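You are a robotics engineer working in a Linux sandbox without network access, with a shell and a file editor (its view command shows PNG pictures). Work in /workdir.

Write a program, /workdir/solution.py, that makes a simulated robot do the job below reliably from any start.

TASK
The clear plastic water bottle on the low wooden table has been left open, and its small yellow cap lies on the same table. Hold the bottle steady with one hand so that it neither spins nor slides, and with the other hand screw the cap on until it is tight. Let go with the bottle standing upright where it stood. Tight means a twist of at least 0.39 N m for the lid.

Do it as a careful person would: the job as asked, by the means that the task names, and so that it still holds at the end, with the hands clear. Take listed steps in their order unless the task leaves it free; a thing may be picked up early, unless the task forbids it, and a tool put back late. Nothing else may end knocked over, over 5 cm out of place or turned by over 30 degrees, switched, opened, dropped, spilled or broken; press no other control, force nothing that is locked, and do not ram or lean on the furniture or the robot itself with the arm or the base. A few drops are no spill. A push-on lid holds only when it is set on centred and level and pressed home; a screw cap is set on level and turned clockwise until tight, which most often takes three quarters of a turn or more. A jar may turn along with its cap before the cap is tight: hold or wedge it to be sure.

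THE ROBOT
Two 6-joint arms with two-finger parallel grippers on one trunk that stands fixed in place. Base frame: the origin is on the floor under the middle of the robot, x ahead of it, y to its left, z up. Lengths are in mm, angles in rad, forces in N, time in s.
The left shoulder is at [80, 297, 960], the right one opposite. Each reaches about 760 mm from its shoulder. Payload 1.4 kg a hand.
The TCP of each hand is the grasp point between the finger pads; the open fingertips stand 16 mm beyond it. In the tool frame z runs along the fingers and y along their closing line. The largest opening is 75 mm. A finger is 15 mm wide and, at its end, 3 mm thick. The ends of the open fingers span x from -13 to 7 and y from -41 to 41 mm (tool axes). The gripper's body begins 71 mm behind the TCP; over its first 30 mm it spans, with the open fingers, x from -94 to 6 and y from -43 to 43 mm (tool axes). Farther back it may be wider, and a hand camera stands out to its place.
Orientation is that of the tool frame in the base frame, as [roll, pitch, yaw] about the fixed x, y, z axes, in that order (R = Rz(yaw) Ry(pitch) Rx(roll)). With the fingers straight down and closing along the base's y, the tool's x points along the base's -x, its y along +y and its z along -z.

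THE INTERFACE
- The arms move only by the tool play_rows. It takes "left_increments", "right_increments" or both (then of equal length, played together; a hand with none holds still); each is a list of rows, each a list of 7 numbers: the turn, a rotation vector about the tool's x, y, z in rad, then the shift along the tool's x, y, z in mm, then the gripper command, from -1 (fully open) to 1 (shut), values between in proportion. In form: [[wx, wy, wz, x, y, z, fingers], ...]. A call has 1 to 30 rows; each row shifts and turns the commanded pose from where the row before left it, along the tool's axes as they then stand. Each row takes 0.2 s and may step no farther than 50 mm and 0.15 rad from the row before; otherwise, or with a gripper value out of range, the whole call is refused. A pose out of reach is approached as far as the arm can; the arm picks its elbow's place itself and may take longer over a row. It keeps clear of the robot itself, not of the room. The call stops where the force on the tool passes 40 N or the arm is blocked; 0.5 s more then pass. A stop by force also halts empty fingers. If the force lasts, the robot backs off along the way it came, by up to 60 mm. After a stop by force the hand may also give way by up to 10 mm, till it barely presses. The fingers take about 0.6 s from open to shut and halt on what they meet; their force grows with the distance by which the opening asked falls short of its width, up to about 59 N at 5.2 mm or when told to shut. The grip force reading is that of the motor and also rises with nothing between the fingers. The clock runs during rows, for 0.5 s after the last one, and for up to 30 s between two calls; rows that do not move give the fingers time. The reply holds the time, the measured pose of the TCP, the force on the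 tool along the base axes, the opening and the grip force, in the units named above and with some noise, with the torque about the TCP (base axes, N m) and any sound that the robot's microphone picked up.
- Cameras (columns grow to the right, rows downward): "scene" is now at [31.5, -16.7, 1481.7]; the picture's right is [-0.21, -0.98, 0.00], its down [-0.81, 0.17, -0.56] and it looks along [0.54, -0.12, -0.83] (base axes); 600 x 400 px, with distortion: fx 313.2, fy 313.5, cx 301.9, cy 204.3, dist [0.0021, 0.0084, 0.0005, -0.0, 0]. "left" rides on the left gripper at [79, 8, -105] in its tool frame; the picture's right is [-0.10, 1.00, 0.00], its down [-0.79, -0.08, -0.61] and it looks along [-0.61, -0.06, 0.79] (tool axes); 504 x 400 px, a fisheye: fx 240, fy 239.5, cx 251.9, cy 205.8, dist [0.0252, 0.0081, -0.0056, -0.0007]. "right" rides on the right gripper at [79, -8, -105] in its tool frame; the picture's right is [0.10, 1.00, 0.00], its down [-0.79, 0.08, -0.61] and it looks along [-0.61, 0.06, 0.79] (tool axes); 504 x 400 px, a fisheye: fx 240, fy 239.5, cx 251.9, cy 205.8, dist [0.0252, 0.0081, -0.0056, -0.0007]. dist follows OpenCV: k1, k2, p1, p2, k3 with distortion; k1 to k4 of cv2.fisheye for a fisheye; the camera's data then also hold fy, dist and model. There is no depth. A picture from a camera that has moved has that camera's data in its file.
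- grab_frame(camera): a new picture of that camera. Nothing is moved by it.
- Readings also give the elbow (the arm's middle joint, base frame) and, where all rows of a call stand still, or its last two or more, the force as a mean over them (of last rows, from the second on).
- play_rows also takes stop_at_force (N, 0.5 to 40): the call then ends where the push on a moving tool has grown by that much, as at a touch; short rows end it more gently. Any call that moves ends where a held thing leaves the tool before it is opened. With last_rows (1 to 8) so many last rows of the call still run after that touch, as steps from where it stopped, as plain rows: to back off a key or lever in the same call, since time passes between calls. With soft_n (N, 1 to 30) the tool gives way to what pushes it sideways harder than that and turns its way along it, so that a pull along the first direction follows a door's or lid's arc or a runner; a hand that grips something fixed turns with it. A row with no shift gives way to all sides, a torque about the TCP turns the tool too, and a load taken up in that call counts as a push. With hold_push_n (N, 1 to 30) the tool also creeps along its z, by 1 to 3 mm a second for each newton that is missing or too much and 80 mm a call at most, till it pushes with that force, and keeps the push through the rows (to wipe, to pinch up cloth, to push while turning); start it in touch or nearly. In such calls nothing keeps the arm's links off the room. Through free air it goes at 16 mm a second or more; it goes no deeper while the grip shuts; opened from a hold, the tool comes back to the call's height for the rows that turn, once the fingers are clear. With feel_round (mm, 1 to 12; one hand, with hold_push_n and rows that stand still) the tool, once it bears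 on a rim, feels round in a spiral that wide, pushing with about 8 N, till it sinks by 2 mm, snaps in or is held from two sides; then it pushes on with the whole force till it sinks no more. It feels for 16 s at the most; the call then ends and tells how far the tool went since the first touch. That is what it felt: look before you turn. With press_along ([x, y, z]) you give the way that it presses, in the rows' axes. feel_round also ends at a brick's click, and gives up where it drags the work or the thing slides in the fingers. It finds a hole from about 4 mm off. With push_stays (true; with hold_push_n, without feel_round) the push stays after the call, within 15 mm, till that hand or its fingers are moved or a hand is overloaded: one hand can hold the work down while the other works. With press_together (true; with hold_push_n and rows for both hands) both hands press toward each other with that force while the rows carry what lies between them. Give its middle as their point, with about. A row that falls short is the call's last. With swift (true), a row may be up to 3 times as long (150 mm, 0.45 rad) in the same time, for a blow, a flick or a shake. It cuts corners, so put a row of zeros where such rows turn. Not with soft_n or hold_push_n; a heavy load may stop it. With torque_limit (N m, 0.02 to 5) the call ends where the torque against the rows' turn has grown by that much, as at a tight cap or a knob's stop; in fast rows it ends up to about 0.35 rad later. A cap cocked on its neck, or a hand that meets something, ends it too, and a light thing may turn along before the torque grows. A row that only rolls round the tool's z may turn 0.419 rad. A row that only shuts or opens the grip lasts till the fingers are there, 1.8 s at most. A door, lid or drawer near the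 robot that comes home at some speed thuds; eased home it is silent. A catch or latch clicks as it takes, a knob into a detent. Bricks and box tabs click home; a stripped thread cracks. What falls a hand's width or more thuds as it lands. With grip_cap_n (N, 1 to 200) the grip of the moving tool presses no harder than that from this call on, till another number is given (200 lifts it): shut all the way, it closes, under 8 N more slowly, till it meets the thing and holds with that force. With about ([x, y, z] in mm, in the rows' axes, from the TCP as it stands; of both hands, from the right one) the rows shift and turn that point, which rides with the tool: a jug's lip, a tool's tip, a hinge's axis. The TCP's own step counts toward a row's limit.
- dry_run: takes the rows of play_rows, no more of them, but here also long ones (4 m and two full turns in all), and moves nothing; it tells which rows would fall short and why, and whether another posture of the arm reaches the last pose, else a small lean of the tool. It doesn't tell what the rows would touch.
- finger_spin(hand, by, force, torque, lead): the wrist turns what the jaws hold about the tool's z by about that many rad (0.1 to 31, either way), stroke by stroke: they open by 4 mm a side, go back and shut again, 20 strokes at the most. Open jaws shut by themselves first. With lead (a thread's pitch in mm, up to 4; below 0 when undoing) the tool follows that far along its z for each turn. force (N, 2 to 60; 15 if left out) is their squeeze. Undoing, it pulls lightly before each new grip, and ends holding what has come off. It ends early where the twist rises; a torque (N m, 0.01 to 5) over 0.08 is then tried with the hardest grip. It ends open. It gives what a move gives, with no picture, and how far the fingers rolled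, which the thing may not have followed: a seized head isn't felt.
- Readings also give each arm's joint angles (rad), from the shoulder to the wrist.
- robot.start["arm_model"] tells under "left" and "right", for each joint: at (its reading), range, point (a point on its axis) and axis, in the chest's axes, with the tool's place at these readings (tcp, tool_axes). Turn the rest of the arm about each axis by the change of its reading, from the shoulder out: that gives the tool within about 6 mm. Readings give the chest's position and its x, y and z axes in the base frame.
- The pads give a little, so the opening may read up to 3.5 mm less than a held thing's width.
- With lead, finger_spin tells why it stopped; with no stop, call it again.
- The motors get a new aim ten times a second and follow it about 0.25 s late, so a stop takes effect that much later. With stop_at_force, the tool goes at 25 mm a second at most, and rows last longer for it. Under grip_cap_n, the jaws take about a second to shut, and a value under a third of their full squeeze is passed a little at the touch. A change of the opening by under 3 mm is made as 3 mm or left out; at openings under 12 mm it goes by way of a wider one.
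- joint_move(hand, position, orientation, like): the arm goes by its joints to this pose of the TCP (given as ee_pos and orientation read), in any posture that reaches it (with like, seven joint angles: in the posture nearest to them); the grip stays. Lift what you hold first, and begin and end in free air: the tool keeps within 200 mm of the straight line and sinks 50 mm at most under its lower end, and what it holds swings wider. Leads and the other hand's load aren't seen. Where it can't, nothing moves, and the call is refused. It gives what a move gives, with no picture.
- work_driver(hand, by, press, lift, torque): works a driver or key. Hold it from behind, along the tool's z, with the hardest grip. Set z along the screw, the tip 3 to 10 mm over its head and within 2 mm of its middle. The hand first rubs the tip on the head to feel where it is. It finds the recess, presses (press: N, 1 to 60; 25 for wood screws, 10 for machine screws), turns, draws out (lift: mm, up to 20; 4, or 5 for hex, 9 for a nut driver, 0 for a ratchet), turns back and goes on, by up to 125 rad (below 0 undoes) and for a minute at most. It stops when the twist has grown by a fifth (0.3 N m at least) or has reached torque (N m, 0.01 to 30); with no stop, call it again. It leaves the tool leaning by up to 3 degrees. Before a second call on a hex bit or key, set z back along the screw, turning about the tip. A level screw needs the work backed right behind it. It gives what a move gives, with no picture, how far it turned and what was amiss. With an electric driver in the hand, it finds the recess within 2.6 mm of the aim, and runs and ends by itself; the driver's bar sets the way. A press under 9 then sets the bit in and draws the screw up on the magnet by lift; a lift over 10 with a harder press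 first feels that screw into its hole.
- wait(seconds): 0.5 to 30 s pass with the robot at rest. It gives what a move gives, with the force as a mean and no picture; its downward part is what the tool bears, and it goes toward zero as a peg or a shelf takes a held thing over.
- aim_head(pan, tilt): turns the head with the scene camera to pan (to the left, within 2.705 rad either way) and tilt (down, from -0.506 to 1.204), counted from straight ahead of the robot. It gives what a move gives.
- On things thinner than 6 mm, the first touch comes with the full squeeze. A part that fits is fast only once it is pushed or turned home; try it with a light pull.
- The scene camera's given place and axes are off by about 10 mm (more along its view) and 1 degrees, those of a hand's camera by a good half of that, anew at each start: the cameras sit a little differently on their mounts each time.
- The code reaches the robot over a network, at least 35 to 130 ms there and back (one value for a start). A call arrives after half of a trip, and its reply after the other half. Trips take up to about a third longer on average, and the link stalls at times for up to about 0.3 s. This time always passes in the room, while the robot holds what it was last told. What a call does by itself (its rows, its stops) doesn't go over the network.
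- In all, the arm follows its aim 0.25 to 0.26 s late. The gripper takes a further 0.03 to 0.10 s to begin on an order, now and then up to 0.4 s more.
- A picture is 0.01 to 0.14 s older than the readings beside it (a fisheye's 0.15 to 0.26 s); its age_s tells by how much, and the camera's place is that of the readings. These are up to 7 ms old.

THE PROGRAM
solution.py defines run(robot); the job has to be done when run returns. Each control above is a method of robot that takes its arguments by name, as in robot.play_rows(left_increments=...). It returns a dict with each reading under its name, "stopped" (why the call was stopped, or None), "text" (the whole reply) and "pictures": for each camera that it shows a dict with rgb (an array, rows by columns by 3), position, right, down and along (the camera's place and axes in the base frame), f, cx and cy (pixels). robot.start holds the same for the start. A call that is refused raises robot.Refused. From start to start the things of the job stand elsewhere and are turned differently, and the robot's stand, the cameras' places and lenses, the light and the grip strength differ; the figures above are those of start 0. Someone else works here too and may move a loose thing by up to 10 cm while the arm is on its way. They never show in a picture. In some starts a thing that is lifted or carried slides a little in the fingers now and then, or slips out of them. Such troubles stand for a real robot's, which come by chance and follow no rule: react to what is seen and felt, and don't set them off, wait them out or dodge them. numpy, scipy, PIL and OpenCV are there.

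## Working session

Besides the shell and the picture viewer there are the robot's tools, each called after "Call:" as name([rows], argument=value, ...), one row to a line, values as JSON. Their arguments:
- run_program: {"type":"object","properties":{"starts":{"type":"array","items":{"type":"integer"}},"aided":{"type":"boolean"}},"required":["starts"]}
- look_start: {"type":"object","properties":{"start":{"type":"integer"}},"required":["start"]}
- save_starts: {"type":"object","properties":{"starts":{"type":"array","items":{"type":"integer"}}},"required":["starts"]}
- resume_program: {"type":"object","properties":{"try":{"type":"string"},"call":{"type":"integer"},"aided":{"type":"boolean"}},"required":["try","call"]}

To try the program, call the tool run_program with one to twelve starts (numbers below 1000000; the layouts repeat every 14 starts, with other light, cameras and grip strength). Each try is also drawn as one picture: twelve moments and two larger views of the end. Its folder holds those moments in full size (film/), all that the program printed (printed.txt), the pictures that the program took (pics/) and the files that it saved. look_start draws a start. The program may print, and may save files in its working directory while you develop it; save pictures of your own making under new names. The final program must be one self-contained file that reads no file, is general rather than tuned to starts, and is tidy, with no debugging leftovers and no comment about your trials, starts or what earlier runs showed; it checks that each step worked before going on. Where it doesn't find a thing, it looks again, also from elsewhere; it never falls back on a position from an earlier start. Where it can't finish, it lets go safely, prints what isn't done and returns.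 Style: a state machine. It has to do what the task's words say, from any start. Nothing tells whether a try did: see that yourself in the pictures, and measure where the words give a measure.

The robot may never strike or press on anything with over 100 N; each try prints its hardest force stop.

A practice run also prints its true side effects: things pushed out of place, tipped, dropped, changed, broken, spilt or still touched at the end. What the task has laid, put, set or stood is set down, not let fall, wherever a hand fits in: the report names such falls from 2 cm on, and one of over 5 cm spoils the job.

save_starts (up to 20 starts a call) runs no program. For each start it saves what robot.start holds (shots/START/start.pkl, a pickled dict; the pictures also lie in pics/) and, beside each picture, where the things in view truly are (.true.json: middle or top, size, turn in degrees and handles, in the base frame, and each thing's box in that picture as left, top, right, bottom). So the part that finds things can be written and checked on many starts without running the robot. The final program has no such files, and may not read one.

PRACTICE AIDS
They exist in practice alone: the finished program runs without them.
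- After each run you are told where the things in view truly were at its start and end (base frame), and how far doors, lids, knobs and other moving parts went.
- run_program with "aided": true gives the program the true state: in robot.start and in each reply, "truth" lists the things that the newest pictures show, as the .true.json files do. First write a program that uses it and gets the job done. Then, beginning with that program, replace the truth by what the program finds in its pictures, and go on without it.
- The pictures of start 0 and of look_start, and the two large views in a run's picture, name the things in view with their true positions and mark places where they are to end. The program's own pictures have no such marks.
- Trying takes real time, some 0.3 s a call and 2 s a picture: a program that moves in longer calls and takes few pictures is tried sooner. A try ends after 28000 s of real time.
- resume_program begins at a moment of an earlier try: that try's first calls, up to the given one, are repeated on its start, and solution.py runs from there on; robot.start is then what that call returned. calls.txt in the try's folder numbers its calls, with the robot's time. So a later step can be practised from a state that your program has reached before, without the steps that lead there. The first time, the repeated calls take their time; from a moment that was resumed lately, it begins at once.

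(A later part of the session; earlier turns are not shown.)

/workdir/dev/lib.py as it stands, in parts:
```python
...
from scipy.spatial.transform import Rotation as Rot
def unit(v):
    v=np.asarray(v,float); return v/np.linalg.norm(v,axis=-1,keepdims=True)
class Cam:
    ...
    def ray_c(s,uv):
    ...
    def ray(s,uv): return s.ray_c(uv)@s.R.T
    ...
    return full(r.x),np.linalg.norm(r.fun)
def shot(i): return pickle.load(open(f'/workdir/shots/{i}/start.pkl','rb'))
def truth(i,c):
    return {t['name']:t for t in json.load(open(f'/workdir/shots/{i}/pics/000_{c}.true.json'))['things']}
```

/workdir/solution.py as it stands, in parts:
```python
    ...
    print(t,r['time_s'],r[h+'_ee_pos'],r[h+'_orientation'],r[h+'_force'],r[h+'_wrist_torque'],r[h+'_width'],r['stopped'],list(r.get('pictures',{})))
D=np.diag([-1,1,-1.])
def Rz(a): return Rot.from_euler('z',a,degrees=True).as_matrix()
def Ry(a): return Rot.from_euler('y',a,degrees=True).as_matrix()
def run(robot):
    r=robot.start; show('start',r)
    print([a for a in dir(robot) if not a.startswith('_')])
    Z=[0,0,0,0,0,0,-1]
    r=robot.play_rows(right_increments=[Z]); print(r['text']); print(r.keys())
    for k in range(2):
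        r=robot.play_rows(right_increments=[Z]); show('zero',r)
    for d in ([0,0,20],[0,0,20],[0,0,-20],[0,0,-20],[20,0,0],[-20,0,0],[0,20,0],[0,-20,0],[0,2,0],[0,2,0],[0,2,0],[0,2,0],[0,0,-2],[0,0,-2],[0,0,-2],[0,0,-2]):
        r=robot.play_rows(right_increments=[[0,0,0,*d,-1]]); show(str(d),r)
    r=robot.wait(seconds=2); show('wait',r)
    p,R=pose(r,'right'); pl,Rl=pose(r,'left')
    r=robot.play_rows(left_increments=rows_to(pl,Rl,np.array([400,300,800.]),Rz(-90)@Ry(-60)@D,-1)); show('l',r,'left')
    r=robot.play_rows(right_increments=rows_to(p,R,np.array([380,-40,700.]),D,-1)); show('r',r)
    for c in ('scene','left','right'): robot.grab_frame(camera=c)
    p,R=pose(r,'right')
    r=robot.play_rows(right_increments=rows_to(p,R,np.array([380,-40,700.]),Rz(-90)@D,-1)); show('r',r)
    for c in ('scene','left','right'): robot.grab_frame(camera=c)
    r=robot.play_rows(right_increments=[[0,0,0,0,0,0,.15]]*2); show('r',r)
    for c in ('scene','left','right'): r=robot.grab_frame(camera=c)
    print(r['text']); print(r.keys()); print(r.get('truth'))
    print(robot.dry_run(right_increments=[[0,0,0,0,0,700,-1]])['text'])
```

View /tmp/a.png

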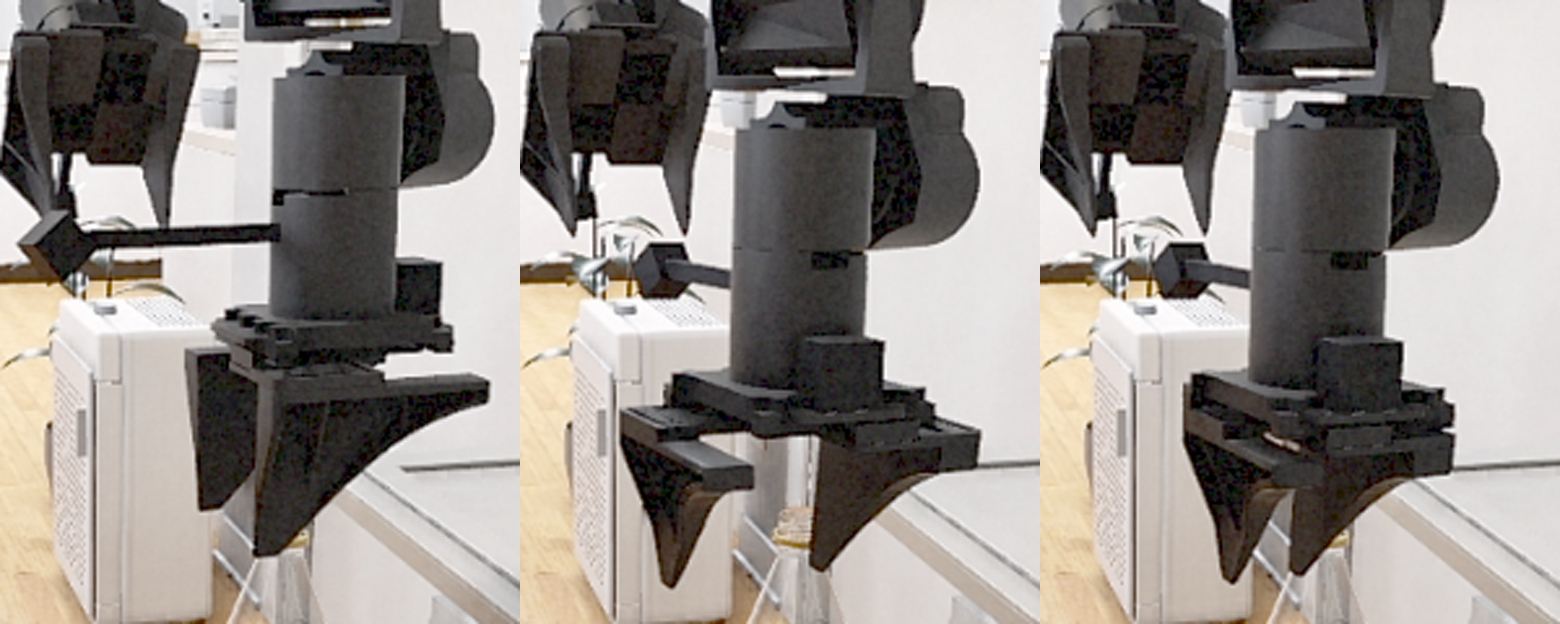

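View /tmp/b.png

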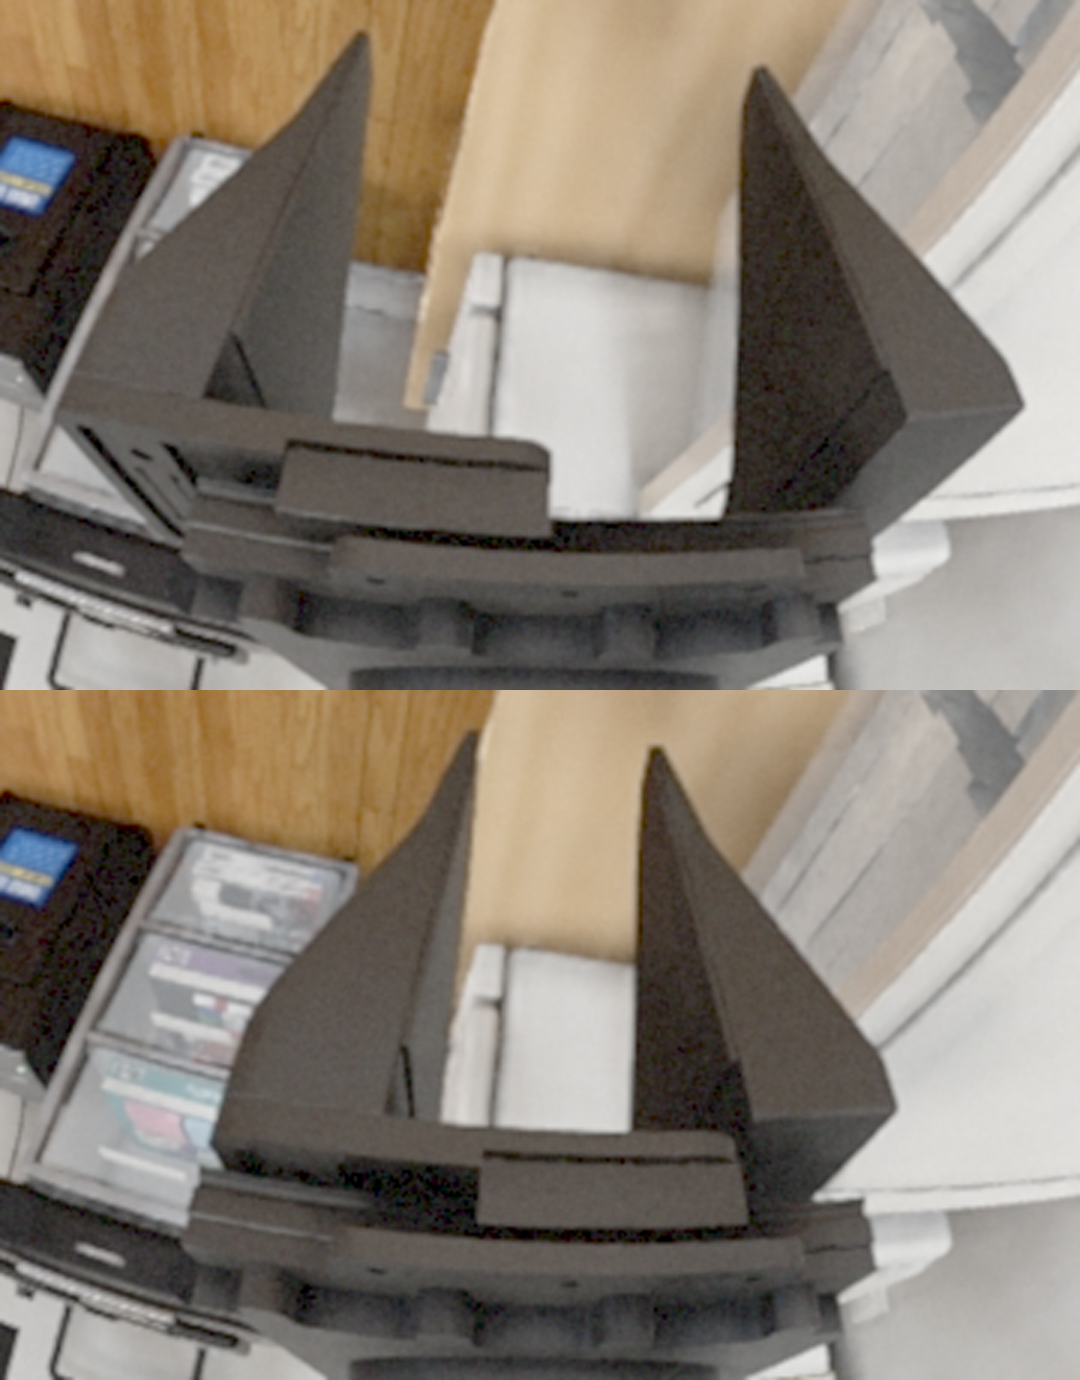

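```bash
cd /workdir/dev; cat > manh.py <<'EOF'
from lib import *
from scipy import ndimage as ndi
def hand_mask(rgb):
    g=cv2.GaussianBlur(rgb,(0,0),1).max(-1)
    m=np.zeros(g.shape,np.uint8)
    cv2.fillPoly(m,[np.array([(70,400),(55,285),(160,155),(345,155),(450,285),(435,400)])],1)
    dark=((g<95)&(m>0)).astype(np.uint8)
    dark[325:,110:395]=1
    yy,xx=np.mgrid[:400,:504]
    out=np.hypot(xx-251.9,yy-205.8)>262
    return cv2.dilate(dark,np.ones((9,9)))>0, out
def segments(cam):
    g=cv2.cvtColor(cam.rgb,cv2.COLOR_RGB2GRAY)
    g=(255*(g/255.)**.75).astype(np.uint8)
    g=cv2.resize(g,None,fx=2,fy=2,interpolation=cv2.INTER_CUBIC)
    L=cv2.createLineSegmentDetector(cv2.LSD_REFINE_STD,0.6,0.8,1.2).detect(g)[0][:,0]
    L=(L.reshape(-1,2,2)+.5)/2-.5
    ln=np.linalg.norm(L[:,0]-L[:,1],axis=1)
    L=L[ln>12]; 
    hm,out=hand_mask(cam.rgb); bad=hm|out
    t=np.linspace(0,1,7)[None,:,None]; P=np.clip((L[:,:1]*(1-t)+L[:,1:]*t).round().astype(int),0,[503,399])
    L=L[bad[P[...,1],P[...,0]].mean(1)<.3]
    return L
def manhattan(cam,R0=None,dbg=None):
    L=segments(cam); a,b=cam.ray_c(L[:,0]),cam.ray_c(L[:,1]); n=unit(np.cross(a,b)); mid=unit(a+b)
    ln=np.linalg.norm(L[:,0]-L[:,1],axis=1); sig=np.hypot(.004,1.2/ln**1.5)
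    R0=cam.R if R0 is None else R0
    def res(R):
        return (n@R.T)/np.sqrt(np.maximum(1-(mid@R.T)**2,.02))
    g=np.radians(np.arange(-8,8.1,1.)); W=np.stack(np.meshgrid(g,g,g),-1).reshape(-1,3)
    Rs=Rot.from_rotvec(W).as_matrix()@R0
    e=np.abs(np.einsum('kij,nj->kni',Rs,n)/np.sqrt(np.maximum(1-np.einsum('kij,nj->kni',Rs,mid)**2,.02))).min(-1)
    sc=(np.exp(-.5*(e/np.hypot(sig,.012))**2)*np.minimum(ln,80)).sum(1)
    R=Rs[sc.argmax()]
    for k in (3,3,2.5,2,2,2,2,2):
        e=res(R); ax=np.abs(e).argmin(1); i=np.arange(len(ax)); r=e[i,ax]
        s=np.sqrt(np.maximum(1-(mid@R.T)**2,.02))[i,ax]
        J=np.cross(n@R.T,np.eye(3)[ax])/s[:,None]
        w=1/sig**2/(1+(r/(k*sig))**2)**2
        H=J.T@(J*w[:,None]); R=Rot.from_rotvec(-np.linalg.solve(H+np.eye(3)*100,J.T@(w*r))).as_matrix()@R
    if dbg is not None:
        im=cam.rgb.copy()
        for l,x,rr,ss in zip(L,ax,r,sig):
            cv2.line(im,tuple(l[0].round().astype(int)),tuple(l[1].round().astype(int)),[(255,0,0),(0,200,0),(0,0,255)][x] if abs(rr)<2.5*ss else (255,255,0),1)
        dbg.append(im)
    return R,np.degrees(np.sqrt(np.diag(np.linalg.inv(H))))
if __name__=='__main__':
    from PIL import Image
    np.set_printoptions(precision=2,suppress=True)
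    dbg=[]
    for i in [0,14,1,15,2,16,3,17,4,18,5,19,6,7,8,9,10,11,12,13]:
        s=shot(i); o=[]
        for c in ['left','right']:
            cam=Cam(s['pictures'][c]); R,sd=manhattan(cam,dbg=dbg); dR=R@cam.R.T
            tcp=np.array(s[c+'_ee_pos']); cam.R=R; cam.p=tcp+dR@(cam.p-tcp)
            t=truth(i,c); e=''
            if 'lid' in t:
                b=np.array(t['lid']['box']); d=cam.ray((b[:2]+b[2:])/2); P=cam.p+d*(456-cam.p[2])/d[2]; e=(P-t['lid']['centre'])[:2].round(0)
            o.append(f'{np.degrees(Rot.from_matrix(dR).as_rotvec())} sd{sd} cap err {e}')
        print(i,*o,sep=' | ')
    Image.fromarray(np.vstack([np.hstack(dbg[:3]),np.hstack(dbg[5:8])])).save('/tmp/a.png')
EOF
time python3 manh.py
```

```text
0 | [0.75 0.22 1.91] sd[0.09 0.08 0.06] cap err [-1.  1.] | [-1.14  1.37 -2.97] sd[0.1  0.06 0.05] cap err [-4.  8.]
14 | [0.89 0.27 1.92] sd[0.09 0.09 0.05] cap err [ 1. -3.] | [-1.09  1.08 -2.72] sd[0.1  0.06 0.06] cap err [ 4. 11.]
1 | [ 2.86 -1.46 -0.71] sd[0.1  0.09 0.07] cap err [ 2. -5.] | [ 2.09 -1.19  1.23] sd[0.1  0.07 0.06] cap err [ 1. -0.]
15 | [ 3.03 -0.71 -0.64] sd[0.04 0.07 0.05] cap err [-6.  0.] | [ 1.55 -1.34  1.82] sd[0.09 0.05 0.05] cap err [11.  1.]
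2 | [1.89 0.09 0.87] sd[0.11 0.08 0.05] cap err [ 3. -2.] | [-1.54  1.97 -1.28] sd[0.11 0.06 0.06] cap err [-0. 10.]
16 | [ 2.62 -0.57  0.8 ] sd[0.11 0.1  0.06] cap err [-3.  3.] | [-1.46  1.72 -0.97] sd[0.12 0.07 0.06] cap err [7. 7.]
3 | [0.35 3.21 0.34] sd[0.09 0.08 0.05] cap err [6. 5.] | [ 1.93 -4.31  1.72] sd[0.1  0.07 0.06] cap err [ 7. -8.]
17 | [0.65 2.84 1.09] sd[0.08 0.07 0.05] cap err [ 4. -7.] | [ 1.42 -4.19  2.01] sd[0.08 0.07 0.05] cap err [  9. -10.]
4 | [ 2.47 -3.16 -6.71] sd[0.07 0.06 0.05] cap err [-6. -3.] | [ 0.19  2.26 -0.73] sd[0.09 0.03 0.05] cap err [ 2. -1.]
18 | [ 2.12 -3.73 -6.89] sd[0.1  0.04 0.06] cap err  | [-0.11  1.26  0.07] sd[0.1  0.06 0.06] cap err 
5 | [ 1.6  -1.13  1.52] sd[0.08 0.05 0.05] cap err [3. 0.] | [-0.81  0.38 -1.57] sd[0.1  0.05 0.05] cap err [-4.  2.]
19 | [ 1.27 -1.04  1.46] sd[0.08 0.08 0.06] cap err [ 3. -0.] | [-1.34  0.78 -1.14] sd[0.13 0.08 0.07] cap err [-8.  6.]
6 | [0.66 0.76 3.81] sd[0.1  0.06 0.05] cap err [5. 5.] | [ 0.54 -2.39 -0.97] sd[0.12 0.07 0.07] cap err [3. 4.]
7 | [1.95 0.8  1.67] sd[0.11 0.08 0.06] cap err [4. 5.] | [-0.83  0.1  -0.23] sd[0.12 0.06 0.06] cap err [ 6. -3.]
8 | [-0.83 -1.96  2.67] sd[0.12 0.08 0.06] cap err [-5.  8.] | [-1.22 -1.36 -2.16] sd[0.12 0.06 0.06] cap err [ 0. -3.]
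9 | [1.26 0.94 0.56] sd[0.09 0.06 0.06] cap err [ 4. -2.] | [-1.14  1.62  0.16] sd[0.11 0.06 0.06] cap err [ 3. 16.]
10 | [-0.15 -3.21  2.16] sd[0.11 0.07 0.06] cap err [-1.  2.] | [ 0.68 -1.34  4.05] sd[0.08 0.06 0.05] cap err [6. 9.]
11 | [ 0.72  0.52 -3.19] sd[0.11 0.08 0.06] cap err [ 5. -2.] | [ 0.73 -1.9   1.58] sd[0.1  0.07 0.07] cap err [10. -1.]
12 | [-1.89 -2.69  2.72] sd[0.09 0.07 0.05] cap err [6. 2.] | [ 0.13  0.61 -4.83] sd[0.12 0.06 0.06] cap err [-7.  6.]
13 | [-0.9  -2.42  4.01] sd[0.14 0.1  0.06] cap err [-4.  3.] | [-2.42  0.53  2.39] sd[0.11 0.05 0.06] cap err [-0. 10.]
real	0m12.389s
user	0m11.617s
sys	0m0.842s
```

View /tmp/a.png

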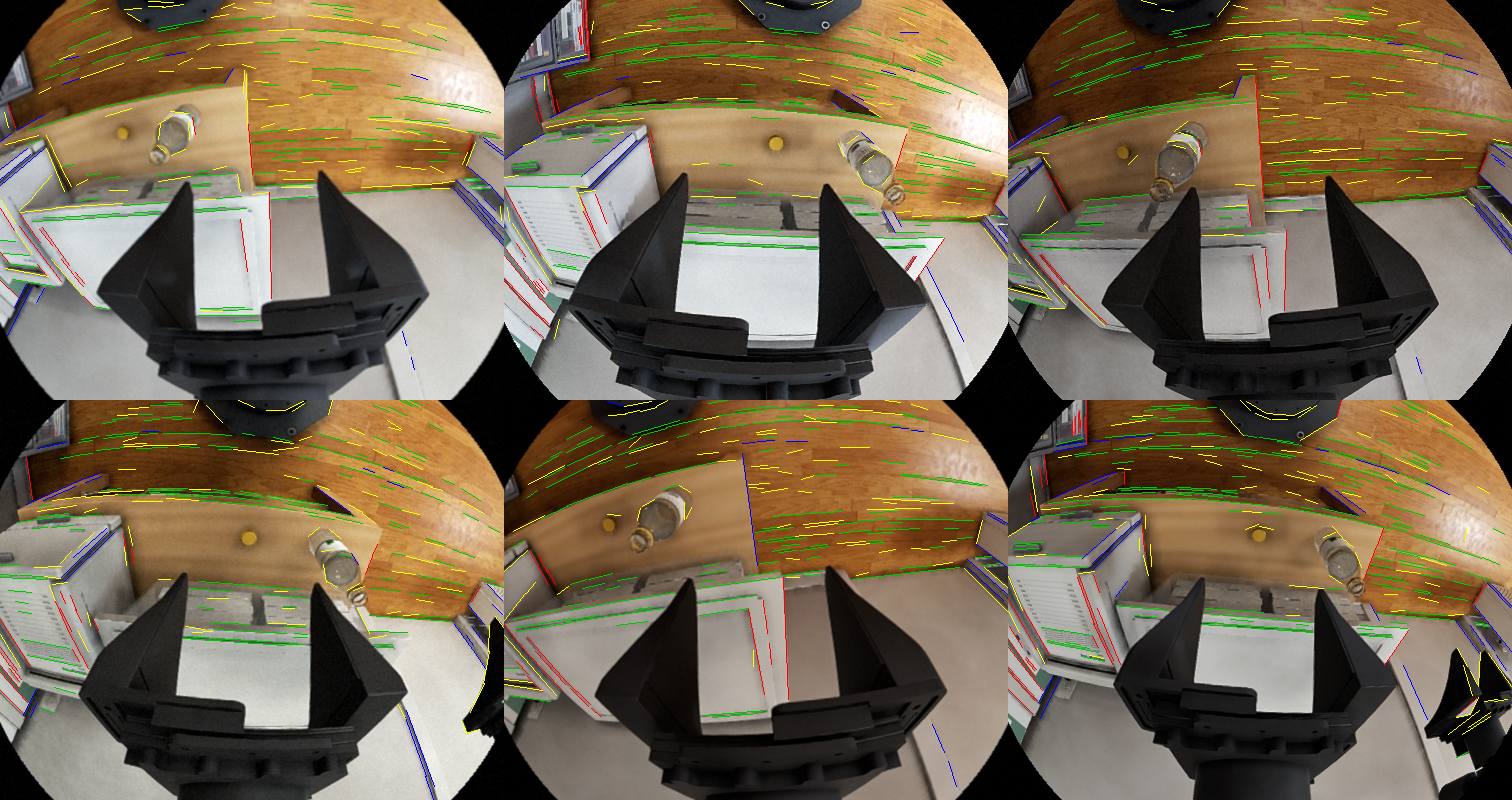

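```bash
cd /workdir/dev; cat > core0.py <<'EOF'
import numpy as np, cv2, pickle
from scipy.spatial.transform import Rotation as Rot
np.set_printoptions(precision=2,suppress=True,linewidth=200)
EOF
python3 - <<'EOF'
a=open('/workdir/dev/lib.py').read(); a=a[a.index('def unit'):a.index('def shot')]
b=open('/workdir/dev/manh.py').read(); b=b[b.index('def hand_mask'):b.index('if __name__')]
open('/workdir/dev/core0.py','a').write(a+b+'''
D=np.diag([-1,1,-1.])
def Rz(a): return Rot.from_euler('z',a,degrees=True).as_matrix()
def Ry(a): return Rot.from_euler('y',a,degrees=True).as_matrix()
def aim(az,tilt): return Rz(az)@Ry(-tilt)@D
def rv(R): return np.degrees(Rot.from_matrix(R).as_rotvec())
LOG=[]
class Hand:
    def __init__(s,robot,name,st):
        s.robot=robot; s.n=name; s.st=st; s.g=-1.; s.E=np.eye(3)
    @property
    def p(s): return np.array(s.st['r'][s.n+'_ee_pos'])
    @property
    def Rr(s): return Rot.from_euler('xyz',s.st['r'][s.n+'_orientation']).as_matrix()
    @property
    def R(s): return s.Rr@s.E
    def play(s,rows,**k):
        r=s.robot.play_rows(**{s.n+'_increments':[[float(x) for x in q] for q in rows]},**k); s.st['r']=r
        if r['stopped']: print('STOP',s.n,r['stopped'])
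        return r
    def rows(s,p1,R1,step=30,rs=.1):
        p,R=s.p,s.Rr; R1=R1@s.E.T
        w=Rot.from_matrix(R.T@R1).as_rotvec(); n=int(max(1,np.ceil(np.linalg.norm(p1-p)/step),np.ceil(np.linalg.norm(w)/rs)))
        return [[*(w/n),*((R@Rot.from_rotvec(w*i/n).as_matrix()).T@(p1-p)/n),s.g] for i in range(n)]
    def go(s,p1,R1,it=1,**k):
        for i in range(it):
            s.play(s.rows(np.array(p1,float),R1,**k))
            if np.linalg.norm(s.p-p1)<.7 and np.linalg.norm(rv(s.R.T@R1))<.4: break
    def grip(s,w,**k):
        s.g=1-2*w/75; return s.play([[0,0,0,0,0,0,s.g]],**k)
    def look(s,tag,level=True):
        r=s.robot.grab_frame(camera=s.n); pic=r['pictures'][s.n]; cam=Cam(pic)
        LOG.append(dict(tag=tag,hand=s.n,pic=pic,r={k:v for k,v in s.st['r'].items() if k!='pictures'},truth=r.get('truth')))
        if level:
            R,sd=manhattan(cam); s.E=s.Rr.T@R@cam.R.T@s.Rr
            print(tag,s.n,s.p,'E',rv(s.E),'sd',sd)
        s.truth={t['name']:t for t in r.get('truth') or []}
        return cam
    def show(s,t):
        r=s.st['r']; print(t,s.n,r['time_s'],s.p,'ori',np.array(r[s.n+'_orientation']),'F',r[s.n+'_force'],'T',r[s.n+'_wrist_torque'],'w',r[s.n+'_width'],r[s.n+'_grip_force'])
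''')
EOF
cat > x1.py <<'EOF'
def run(robot):
    st={'r':robot.start}; L=Hand(robot,'left',st); R=Hand(robot,'right',st)
    T={t['name']:np.array(t['centre']) for t in robot.start['truth'] if 'centre' in t}
    B,C=T['water bottle'],T['lid']
    try:
        L.look('start'); R.look('start')
        R.grip(50); R.play([[0,0,0,0,0,0,R.g]]); R.look('w50',0); R.grip(30); R.play([[0,0,0,0,0,0,R.g]]); R.look('w30',0); R.grip(50)
        O=aim(5,30)
        for d in (230,120,50):
            R.go(C-O[:,2]*d,O,2); R.look(f'cap{d}')
        R.go(C-O[:,2]*230,O)
        O=aim(-60,65); G=np.array([B[0],B[1],520.]); h=Rz(-60)[:,0]
        L.go(G-h*150+[0,0,200],O); L.look('high')
        for d in (150,100,60):
            L.go(G-h*d+[0,0,d*.2],O,2); L.look(f'bottle{d}')
        N=np.array([B[0],B[1],663.])
        O=aim(20,30)
        R.go([N[0]-60,N[1]-100,760],O); R.look('side')
        for d in (80,45):
            R.go(N+[0,0,d],O,2); R.look(f'neckt{d}')
        O=aim(20,0)
        R.go(N+[0,0,80],O); R.look('neckv80')
        R.go(N+[0,0,40],O,2); R.look('neckv40')
        robot.grab_frame(camera='scene')
    finally:
        pickle.dump(LOG,open('log.pkl','wb'))
EOF
cat core0.py x1.py > ../solution.py
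```

```text
(no output)
```

Call:
run_program(starts=[13,3,6,11], aided=true)

```text
start 13: the program ran to its end; ended at 37 s after 44 calls; force stops 0; side effects: none; picture: runs/003_start13/film.png
truly, at the start (base frame, mm): water bottle middle [450.0, 70.0, 556.0], turned 69.0 degrees; lid middle [440.0, -120.0, 456.0], turned 180.0 degrees; storage bin lid middle [722.0, -85.0, 645.0], turned 180.0 degrees; printer front door middle [411.0, -555.0, 598.0], turned to -0.0 degrees (shut 0.0, open 88.0)
truly, at the end (base frame, mm): water bottle middle [450.0, 70.0, 556.0], turned 69.0 degrees; lid middle [440.0, -120.0, 456.0], turned 180.0 degrees; paper bundle middle [720.0, 36.0, 525.0], turned -90.0 degrees; paper bundle middle [721.0, 38.0, 546.0], turned -90.0 degrees; paper bundle middle [724.0, 38.0, 566.0], turned -88.0 degrees; storage bin lid middle [722.0, -85.0, 645.0], turned 180.0 degrees; paper bundle middle [725.0, 39.0, 506.0], turned -90.0 degrees; paper bundle middle [722.0, 39.0, 485.0], turned -90.0 degrees; paper bundle middle [723.0, 37.0, 463.0], turned -89.0 degrees; card pack middle [571.0, 17.0, 228.0], turned -180.0 degrees; storage bin middle [722.0, -85.0, 550.0], turned 180.0 degrees; glue stick middle [657.0, 67.0, 258.0], turned 180.0 degrees; glue stick middle [685.0, 67.0, 258.0], turned 180.0 degrees; craft box middle [678.0, 15.0, 264.0], turned 180.0 degrees; glue stick middle [713.0, 67.0, 258.0], turned 180.0 degrees; paper bundle middle [723.0, -207.0, 564.0], turned -88.0 degrees
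truly, parts that move: printer front door turns from 0 (shut) to 88 (open) degrees: -0 at the start, -0 to -0 on the way, -0 at the end
start left [371.7 133.6 885.4] E [ 0.87 -2.44 -3.95] sd [0.13 0.1  0.06]
start right [ 356.  -172.1  830.8] E [ 2.29  0.39 -2.57] sd [0.1  0.05 0.06]
cap230 right [ 323.3 -130.7  654.5] E [ 2.12  0.28 -2.75] sd [0.09 0.06 0.09]
cap120 right [ 379.7 -125.6  559. ] E [ 2.07  0.33 -2.72] sd [0.13 0.1  0.1 ]
cap50 right [ 415.4 -122.4  498.3] E [ 2.64  0.84 -2.62] sd [0.12 0.1  0.1 ]
high left [373.4 199.7 720.2] E [-0.17 -2.03 -2.22] sd [0.07 0.05 0.1 ]
bottle150 left [378.3 199.2 550.9] E [-0.68 -2.06 -1.76] sd [0.08 0.05 0.06]
bottle100 left [399.8 157.2 539.8] E [-0.77 -1.6  -2.23] sd [0.09 0.05 0.05]
bottle60 left [419.  122.4 530.6] E [-0.65 -1.61 -2.18] sd [0.11 0.06 0.05]
side right [388.5 -35.3 757. ] E [ 2.48  0.81 -2.26] sd [0.1  0.07 0.11]
neckt80 right [450.5  70.6 743.3] E [ 3.06  0.9  -2.24] sd [0.13 0.1  0.16]
neckt45 right [451.5  70.1 706.4] E [ 2.8   0.96 -2.75] sd [0.09 0.08 0.13]
neckv80 right [453.5  75.2 740.9] E [ 4.29  3.35 -2.41] sd [0.09 0.08 0.07]
neckv40 right [444.4  66.2 724.2] E [ 3.4   0.78 -2.36] sd [0.09 0.08 0.07]

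start 3: the program ran to its end; ended at 37 s after 44 calls; force stops 0; side effects: none; picture: runs/003_start3/film.png
truly, at the start (base frame, mm): water bottle middle [491.0, 176.0, 556.0], turned 158.0 degrees; lid middle [490.0, -70.0, 456.0], turned 180.0 degrees; storage bin lid middle [772.0, -35.0, 645.0], turned 180.0 degrees
truly, at the end (base frame, mm): water bottle middle [491.0, 176.0, 556.0], turned 158.0 degrees; lid middle [490.0, -70.0, 456.0], turned 180.0 degrees; paper bundle middle [770.0, 86.0, 525.0], turned -90.0 degrees; paper bundle middle [771.0, 88.0, 546.0], turned -90.0 degrees; paper bundle middle [772.0, 89.0, 485.0], turned -90.0 degrees; paper bundle middle [775.0, 89.0, 506.0], turned -90.0 degrees; paper bundle middle [774.0, 88.0, 566.0], turned -88.0 degrees; paper bundle middle [773.0, 87.0, 463.0], turned -89.0 degrees; sticker pack middle [625.0, 69.0, 257.0], turned -180.0 degrees; craft box lid middle [728.0, 65.0, 314.0], turned 180.0 degrees; card pack middle [621.0, 67.0, 228.0], turned -180.0 degrees; storage bin lid middle [772.0, -35.0, 645.0], turned 180.0 degrees; glue stick middle [707.0, 117.0, 258.0], turned 180.0 degrees; glue stick middle [735.0, 117.0, 258.0], turned 180.0 degrees; storage bin middle [772.0, -35.0, 550.0], turned 180.0 degrees; glue stick middle [763.0, 117.0, 258.0], turned 180.0 degrees
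truly, parts that move: printer front door turns from 0 (shut) to 88 (open) degrees: -0 at the start, -0 to -0 on the way, -0 at the end
start left [379.1 235.8 843.3] E [-0.27  3.19 -0.2 ] sd [0.09 0.08 0.05]
start right [380.7 -92.2 821.2] E [-1.8  -4.21 -1.66] sd [0.1  0.07 0.06]
cap230 right [374.4 -81.1 654.1] E [-2.13 -3.8  -0.86] sd [0.09 0.06 0.09]
cap120 right [430.9 -73.6 559.6] E [-1.55 -3.84 -1.  ] sd [0.15 0.09 0.11]
cap50 right [465.7 -72.5 499. ] E [-1.34 -3.94 -1.  ] sd [0.1  0.1  0.09]
high left [416.4 306.3 721.8] E [ 1.75 -0.02 -3.33] sd [0.06 0.04 0.1 ]
bottle150 left [417.6 306.6 549.4] E [ 1.55  0.44 -3.46] sd [0.08 0.04 0.05]
bottle100 left [440.3 261.5 538.8] E [ 1.29  0.9  -3.21] sd [0.08 0.04 0.05]
bottle60 left [461.6 228.4 532.2] E [ 1.32  1.49 -2.99] sd [0.11 0.05 0.05]
side right [433.9  74.4 769. ] E [-1.3  -3.81 -0.74] sd [0.09 0.07 0.09]
neckt80 right [463.  128.  741.8] E [-2.52 -6.43 -0.12] sd [0.08 0.08 0.1 ]
neckt45 right [468.8 135.9 757.3] E [-0.91 -3.07 -1.11] sd [0.08 0.08 0.1 ]
neckv80 right [466.  133.3 754.6] E [-1.43 -3.82 -0.87] sd [0.09 0.09 0.1 ]
neckv40 right [465.3 133.  753.8] E [-1.19 -3.62 -0.94] sd [0.09 0.1  0.1 ]

start 6: the program ran to its end; ended at 38 s after 44 calls; force stops 0; side effects: none; picture: runs/003_start6/film.png
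truly, at the start (base frame, mm): water bottle middle [512.0, 77.0, 556.0], turned 75.0 degrees; lid middle [490.0, -20.0, 456.0], turned 180.0 degrees; printer front door middle [461.0, -455.0, 598.0], turned to -0.0 degrees (shut 0.0, open 88.0); storage bin lid middle [772.0, 15.0, 645.0], turned 180.0 degrees; printed page middle [625.0, -455.0, 655.0], its own corners [[485.0, -347.0, 655.0], [485.0, -563.0, 655.0], [764.0, -563.0, 655.0], [764.0, -347.0, 655.0]], 100% lying open
truly, at the end (base frame, mm): water bottle middle [512.0, 77.0, 556.0], turned 75.0 degrees; lid middle [490.0, -20.0, 456.0], turned 180.0 degrees; storage bin lid middle [772.0, 15.0, 645.0], turned 180.0 degrees; paper bundle middle [770.0, 136.0, 525.0], turned -90.0 degrees; paper bundle middle [771.0, 138.0, 546.0], turned -90.0 degrees; paper bundle middle [772.0, 139.0, 485.0], turned -90.0 degrees; paper bundle middle [775.0, 139.0, 506.0], turned -90.0 degrees; paper bundle middle [774.0, 138.0, 566.0], turned -88.0 degrees; paper bundle middle [773.0, 137.0, 463.0], turned -89.0 degrees; storage bin middle [772.0, 15.0, 550.0], turned 180.0 degrees; paper bundle middle [773.0, -107.0, 564.0], turned -88.0 degrees; paper bundle middle [773.0, -105.0, 540.0], turned -89.0 degrees; paper bundle middle [770.0, -106.0, 515.0], turned -91.0 degrees; paper bundle middle [775.0, -105.0, 490.0], turned -89.0 degrees; paper bundle middle [772.0, -104.0, 465.0], turned -89.0 degrees
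truly, parts that move: printer front door turns from 0 (shut) to 88 (open) degrees: -0 at the start, -0 to -0 on the way, -0 at the end
start left [365.3 152.3 855.7] E [-0.69  1.13 -3.84] sd [0.1  0.08 0.06]
start right [ 376.4 -117.7  815.7] E [-0.2  -2.5   1.13] sd [0.11 0.06 0.06]
cap230 right [374.5 -30.9 654.4] E [-0.27 -2.35  1.04] sd [0.08 0.06 0.09]
cap120 right [432.2 -23.9 560.1] E [-0.6  -2.47  0.8 ] sd [0.12 0.09 0.1 ]
cap50 right [464.5 -22.1 498.5] E [ 0.07 -2.14  0.93] sd [0.11 0.09 0.09]
high left [435.7 206.  722.3] E [ 0.7  -0.01 -4.43] sd [0.06 0.05 0.09]
bottle150 left [438.6 207.6 548.4] E [ 0.22  0.04 -4.34] sd [0.08 0.06 0.07]
bottle100 left [460.2 164.2 537.4] E [ 0.31  0.27 -4.55] sd [0.08 0.06 0.06]
bottle60 left [482.8 128.3 531.5] E [ 0.45  0.64 -4.19] sd [0.1  0.07 0.1 ]
side right [446.1 -23.4 757.5] E [ 0.45 -2.35  0.66] sd [0.09 0.09 0.1 ]
neckt80 right [513.9  77.3 741.5] E [ 0.48 -2.04  0.99] sd [0.09 0.08 0.11]
neckt45 right [510.5  76.7 705.6] E [ 0.59 -1.86  1.17] sd [0.08 0.08 0.12]
neckv80 right [507.3  75.2 707. ] E [ 0.14 -3.48  1.29] sd [0.09 0.08 0.11]
neckv40 right [503.1  72.  698.2] E [ 0.38 -2.    0.63] sd [0.08 0.08 0.08]

start 11: the program ran to its end; ended at 36 s after 44 calls; force stops 0; side effects: none; picture: runs/003_start11/film.png
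truly, at the start (base frame, mm): water bottle middle [466.0, -34.0, 556.0], turned -90.0 degrees; lid middle [490.0, -120.0, 456.0], turned 180.0 degrees
truly, at the end (base frame, mm): water bottle middle [466.0, -34.0, 556.0], turned -90.0 degrees; lid middle [490.0, -120.0, 456.0], turned 180.0 degrees; storage bin lid middle [772.0, -85.0, 645.0], turned 180.0 degrees; paper bundle middle [770.0, 36.0, 525.0], turned -90.0 degrees; paper bundle middle [771.0, 38.0, 546.0], turned -90.0 degrees; paper bundle middle [772.0, 39.0, 485.0], turned -90.0 degrees; paper bundle middle [775.0, 39.0, 506.0], turned -90.0 degrees; paper bundle middle [774.0, 38.0, 566.0], turned -88.0 degrees; paper bundle middle [773.0, 37.0, 463.0], turned -89.0 degrees; storage bin middle [772.0, -85.0, 550.0], turned 180.0 degrees; paper bundle middle [773.0, -207.0, 564.0], turned -88.0 degrees; paper bundle middle [773.0, -205.0, 540.0], turned -89.0 degrees; paper bundle middle [770.0, -206.0, 515.0], turned -91.0 degrees; paper bundle middle [775.0, -205.0, 490.0], turned -89.0 degrees; paper bundle middle [772.0, -204.0, 465.0], turned -89.0 degrees; catalog middle [574.0, -258.0, 263.0], turned 177.0 degrees
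truly, parts that move: printer front door turns from 0 (shut) to 88 (open) degrees: -0 at the start, -0 to -0 on the way, -0 at the end
start left [382.1 100.5 877.5] E [-0.69  0.48  3.17] sd [0.1  0.08 0.06]
start right [ 343.5 -194.4  875.5] E [-0.76 -1.97 -1.64] sd [0.11 0.06 0.07]
cap230 right [ 375.2 -129.4  655.7] E [-0.78 -1.64 -1.42] sd [0.08 0.06 0.09]
cap120 right [ 431.3 -125.8  560. ] E [-0.63 -1.4  -1.71] sd [0.13 0.09 0.1 ]
cap50 right [ 466.2 -122.3  497.6] E [-0.44 -1.39 -1.52] sd [0.15 0.09 0.11]
high left [389.3  96.3 720.7] E [0.71 0.65 2.81] sd [0.06 0.05 0.12]
bottle150 left [395.6  95.  550.3] E [-0.13  0.47  2.66] sd [0.08 0.06 0.07]
bottle100 left [416.1  53.  538.8] E [0.17 0.68 2.76] sd [0.08 0.07 0.08]
bottle60 left [436.   18.3 530.6] E [-0.18  0.69  2.97] sd [0.08 0.06 0.07]
side right [ 404.5 -134.2  758.8] E [-0.14 -1.75 -1.44] sd [0.08 0.08 0.11]
neckt80 right [464.6 -32.6 742.4] E [-0.54 -1.45 -1.51] sd [0.1  0.07 0.11]
neckt45 right [466.9 -32.5 709.1] E [-0.48 -1.36 -1.57] sd [0.09 0.08 0.14]
neckv80 right [462.1 -34.6 740.3] E [-0.38 -2.35 -1.42] sd [0.14 0.11 0.09]
neckv40 right [467.6 -32.3 709. ] E [-0.04 -1.36 -1.57] sd [0.11 0.13 0.09]
```

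```bash
cd /workdir/dev; cat >> lib.py <<'EOF'
def load(run):
    import glob
    f=glob.glob(f'/workdir/runs/{run}*/**/log.pkl',recursive=True)
    return pickle.load(open(sorted(f)[0],'rb'))
def sheet(ims,cols,path='/tmp/a.png'):
    from PIL import Image
    ims=list(ims)
    while len(ims)%cols: ims.append(np.zeros_like(ims[0]))
    Image.fromarray(np.vstack([np.hstack(ims[i:i+cols]) for i in range(0,len(ims),cols)])).save(path)
EOF
python3 -c "
from lib import *
a={e['tag']:e for e in load('003_start13')}; b={e['tag']:e for e in load('003_start11')}
sheet([x[t]['pic']['rgb'] for x,t in [(a,'cap120'),(a,'cap50'),(b,'cap50'),(a,'bottle150'),(a,'bottle100'),(a,'bottle60'),(a,'side'),(a,'neckt80'),(a,'neckt45')]],3)
"
```

```text
(no output)
```

View /tmp/a.png

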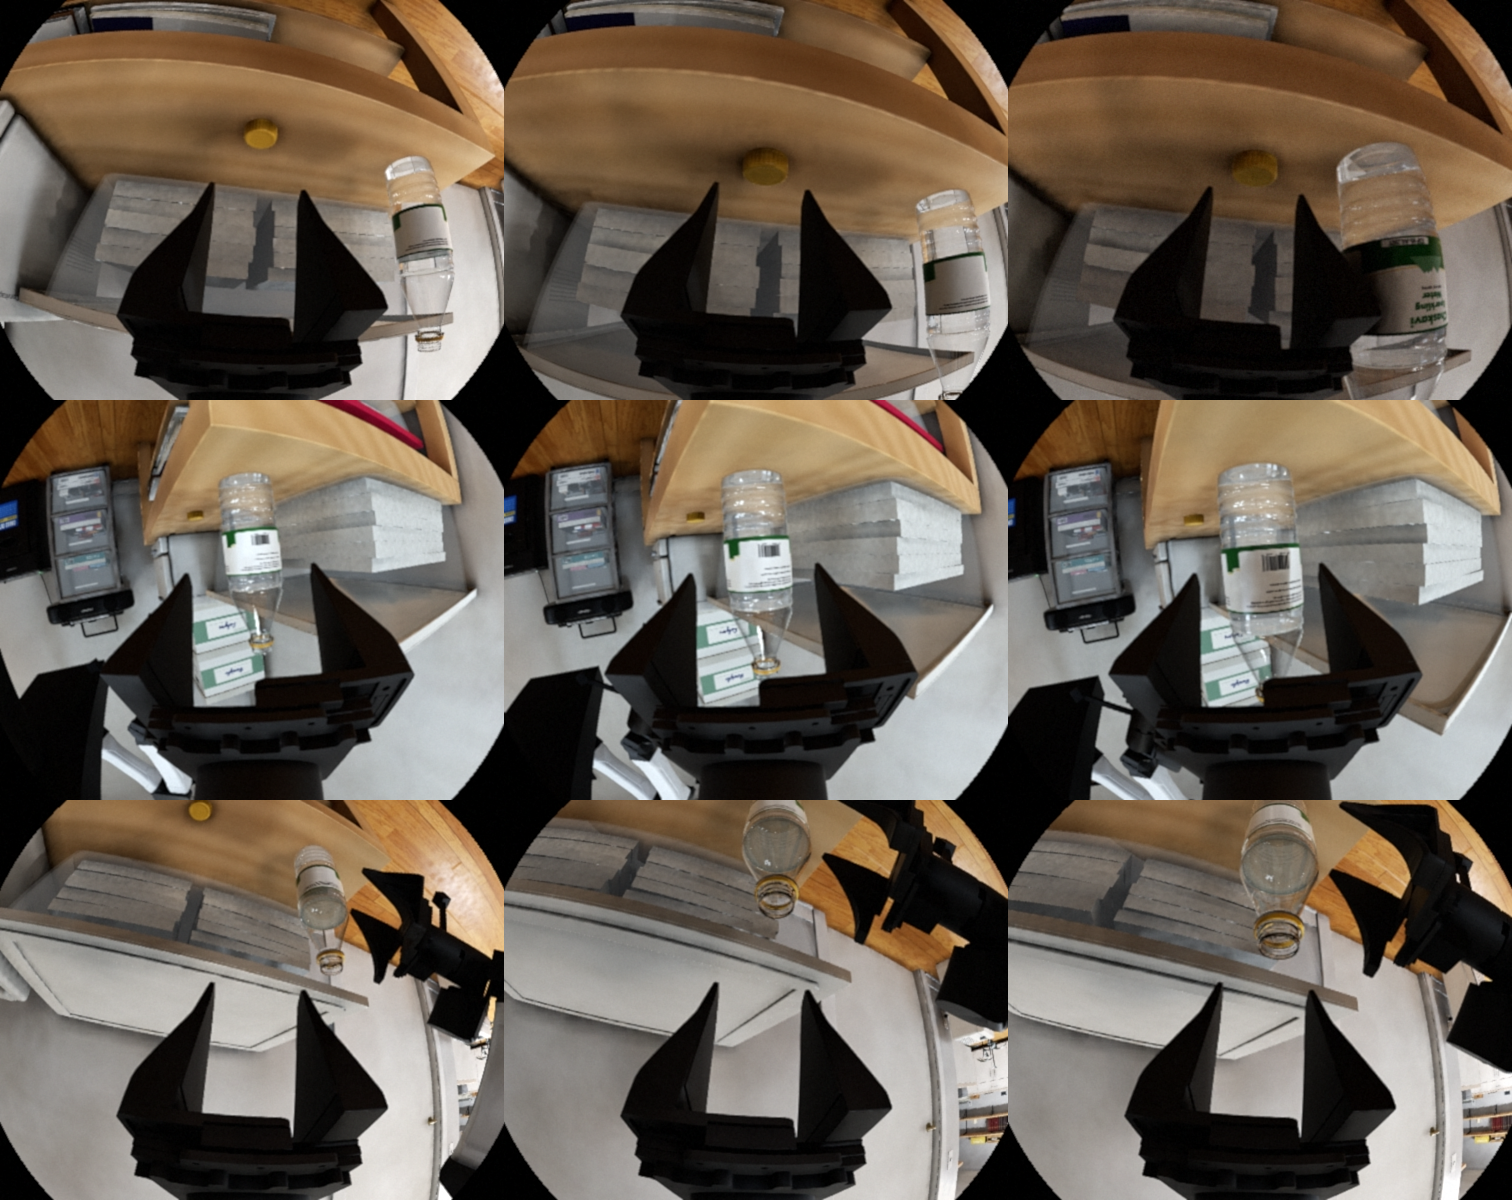

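```bash
cd /workdir/dev; python3 -c "
from lib import *
def crop(e,P,h=45):
    cam=Cam(e['pic']); return cam
out=[];f1=[];f2=[]
for run,t,c in [('003_start13','neckt45',(272,132)),('003_start11','neckt45',None),('003_start6','neckv40',None),('003_start13','bottle100',(262,262)),('003_start13','cap50',(262,166)),('003_start11','cap50',(246,167))]:
    e={e['tag']:e for e in load(run)}[t]; im=e['pic']['rgb']
    if c is None: c=(255,135) if 't45' in t else (255,175)
    cr=im[c[1]-42:c[1]+42,c[0]-42:c[0]+42]; z=lambda a:cv2.resize(a,None,fx=3,fy=3,interpolation=cv2.INTER_CUBIC)
    out.append(z((255*(cr/255.)**.7).astype('uint8')))
    f=cv2.GaussianBlur(cr.astype('float32'),(0,0),.7)+6
    a=(f[...,1]-f[...,2])/(f[...,1]+f[...,2]); b=(2*f[...,1]-f[...,0]-f[...,2])/f.sum(-1)
    g=lambda a:z(np.dstack([np.clip(a,0,255).astype('uint8')]*3))
    f1.append(g(a*300)); f2.append(g(b*700+60))
sheet(out+f1+f2,6)
e={e['tag']:e for e in load('003_start13')}
from PIL import Image
Image.fromarray(np.hstack([cv2.resize(e['bottle100']['pic']['rgb'][55:295,195:315][::-1,::-1],None,fx=4,fy=4,interpolation=cv2.INTER_CUBIC),cv2.resize(e['neckt45']['pic']['rgb'][95:175,232:312][::-1,::-1],None,fx=12,fy=12,interpolation=cv2.INTER_CUBIC)])).save('/tmp/b.png')
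"
```

```text
(no output)
```

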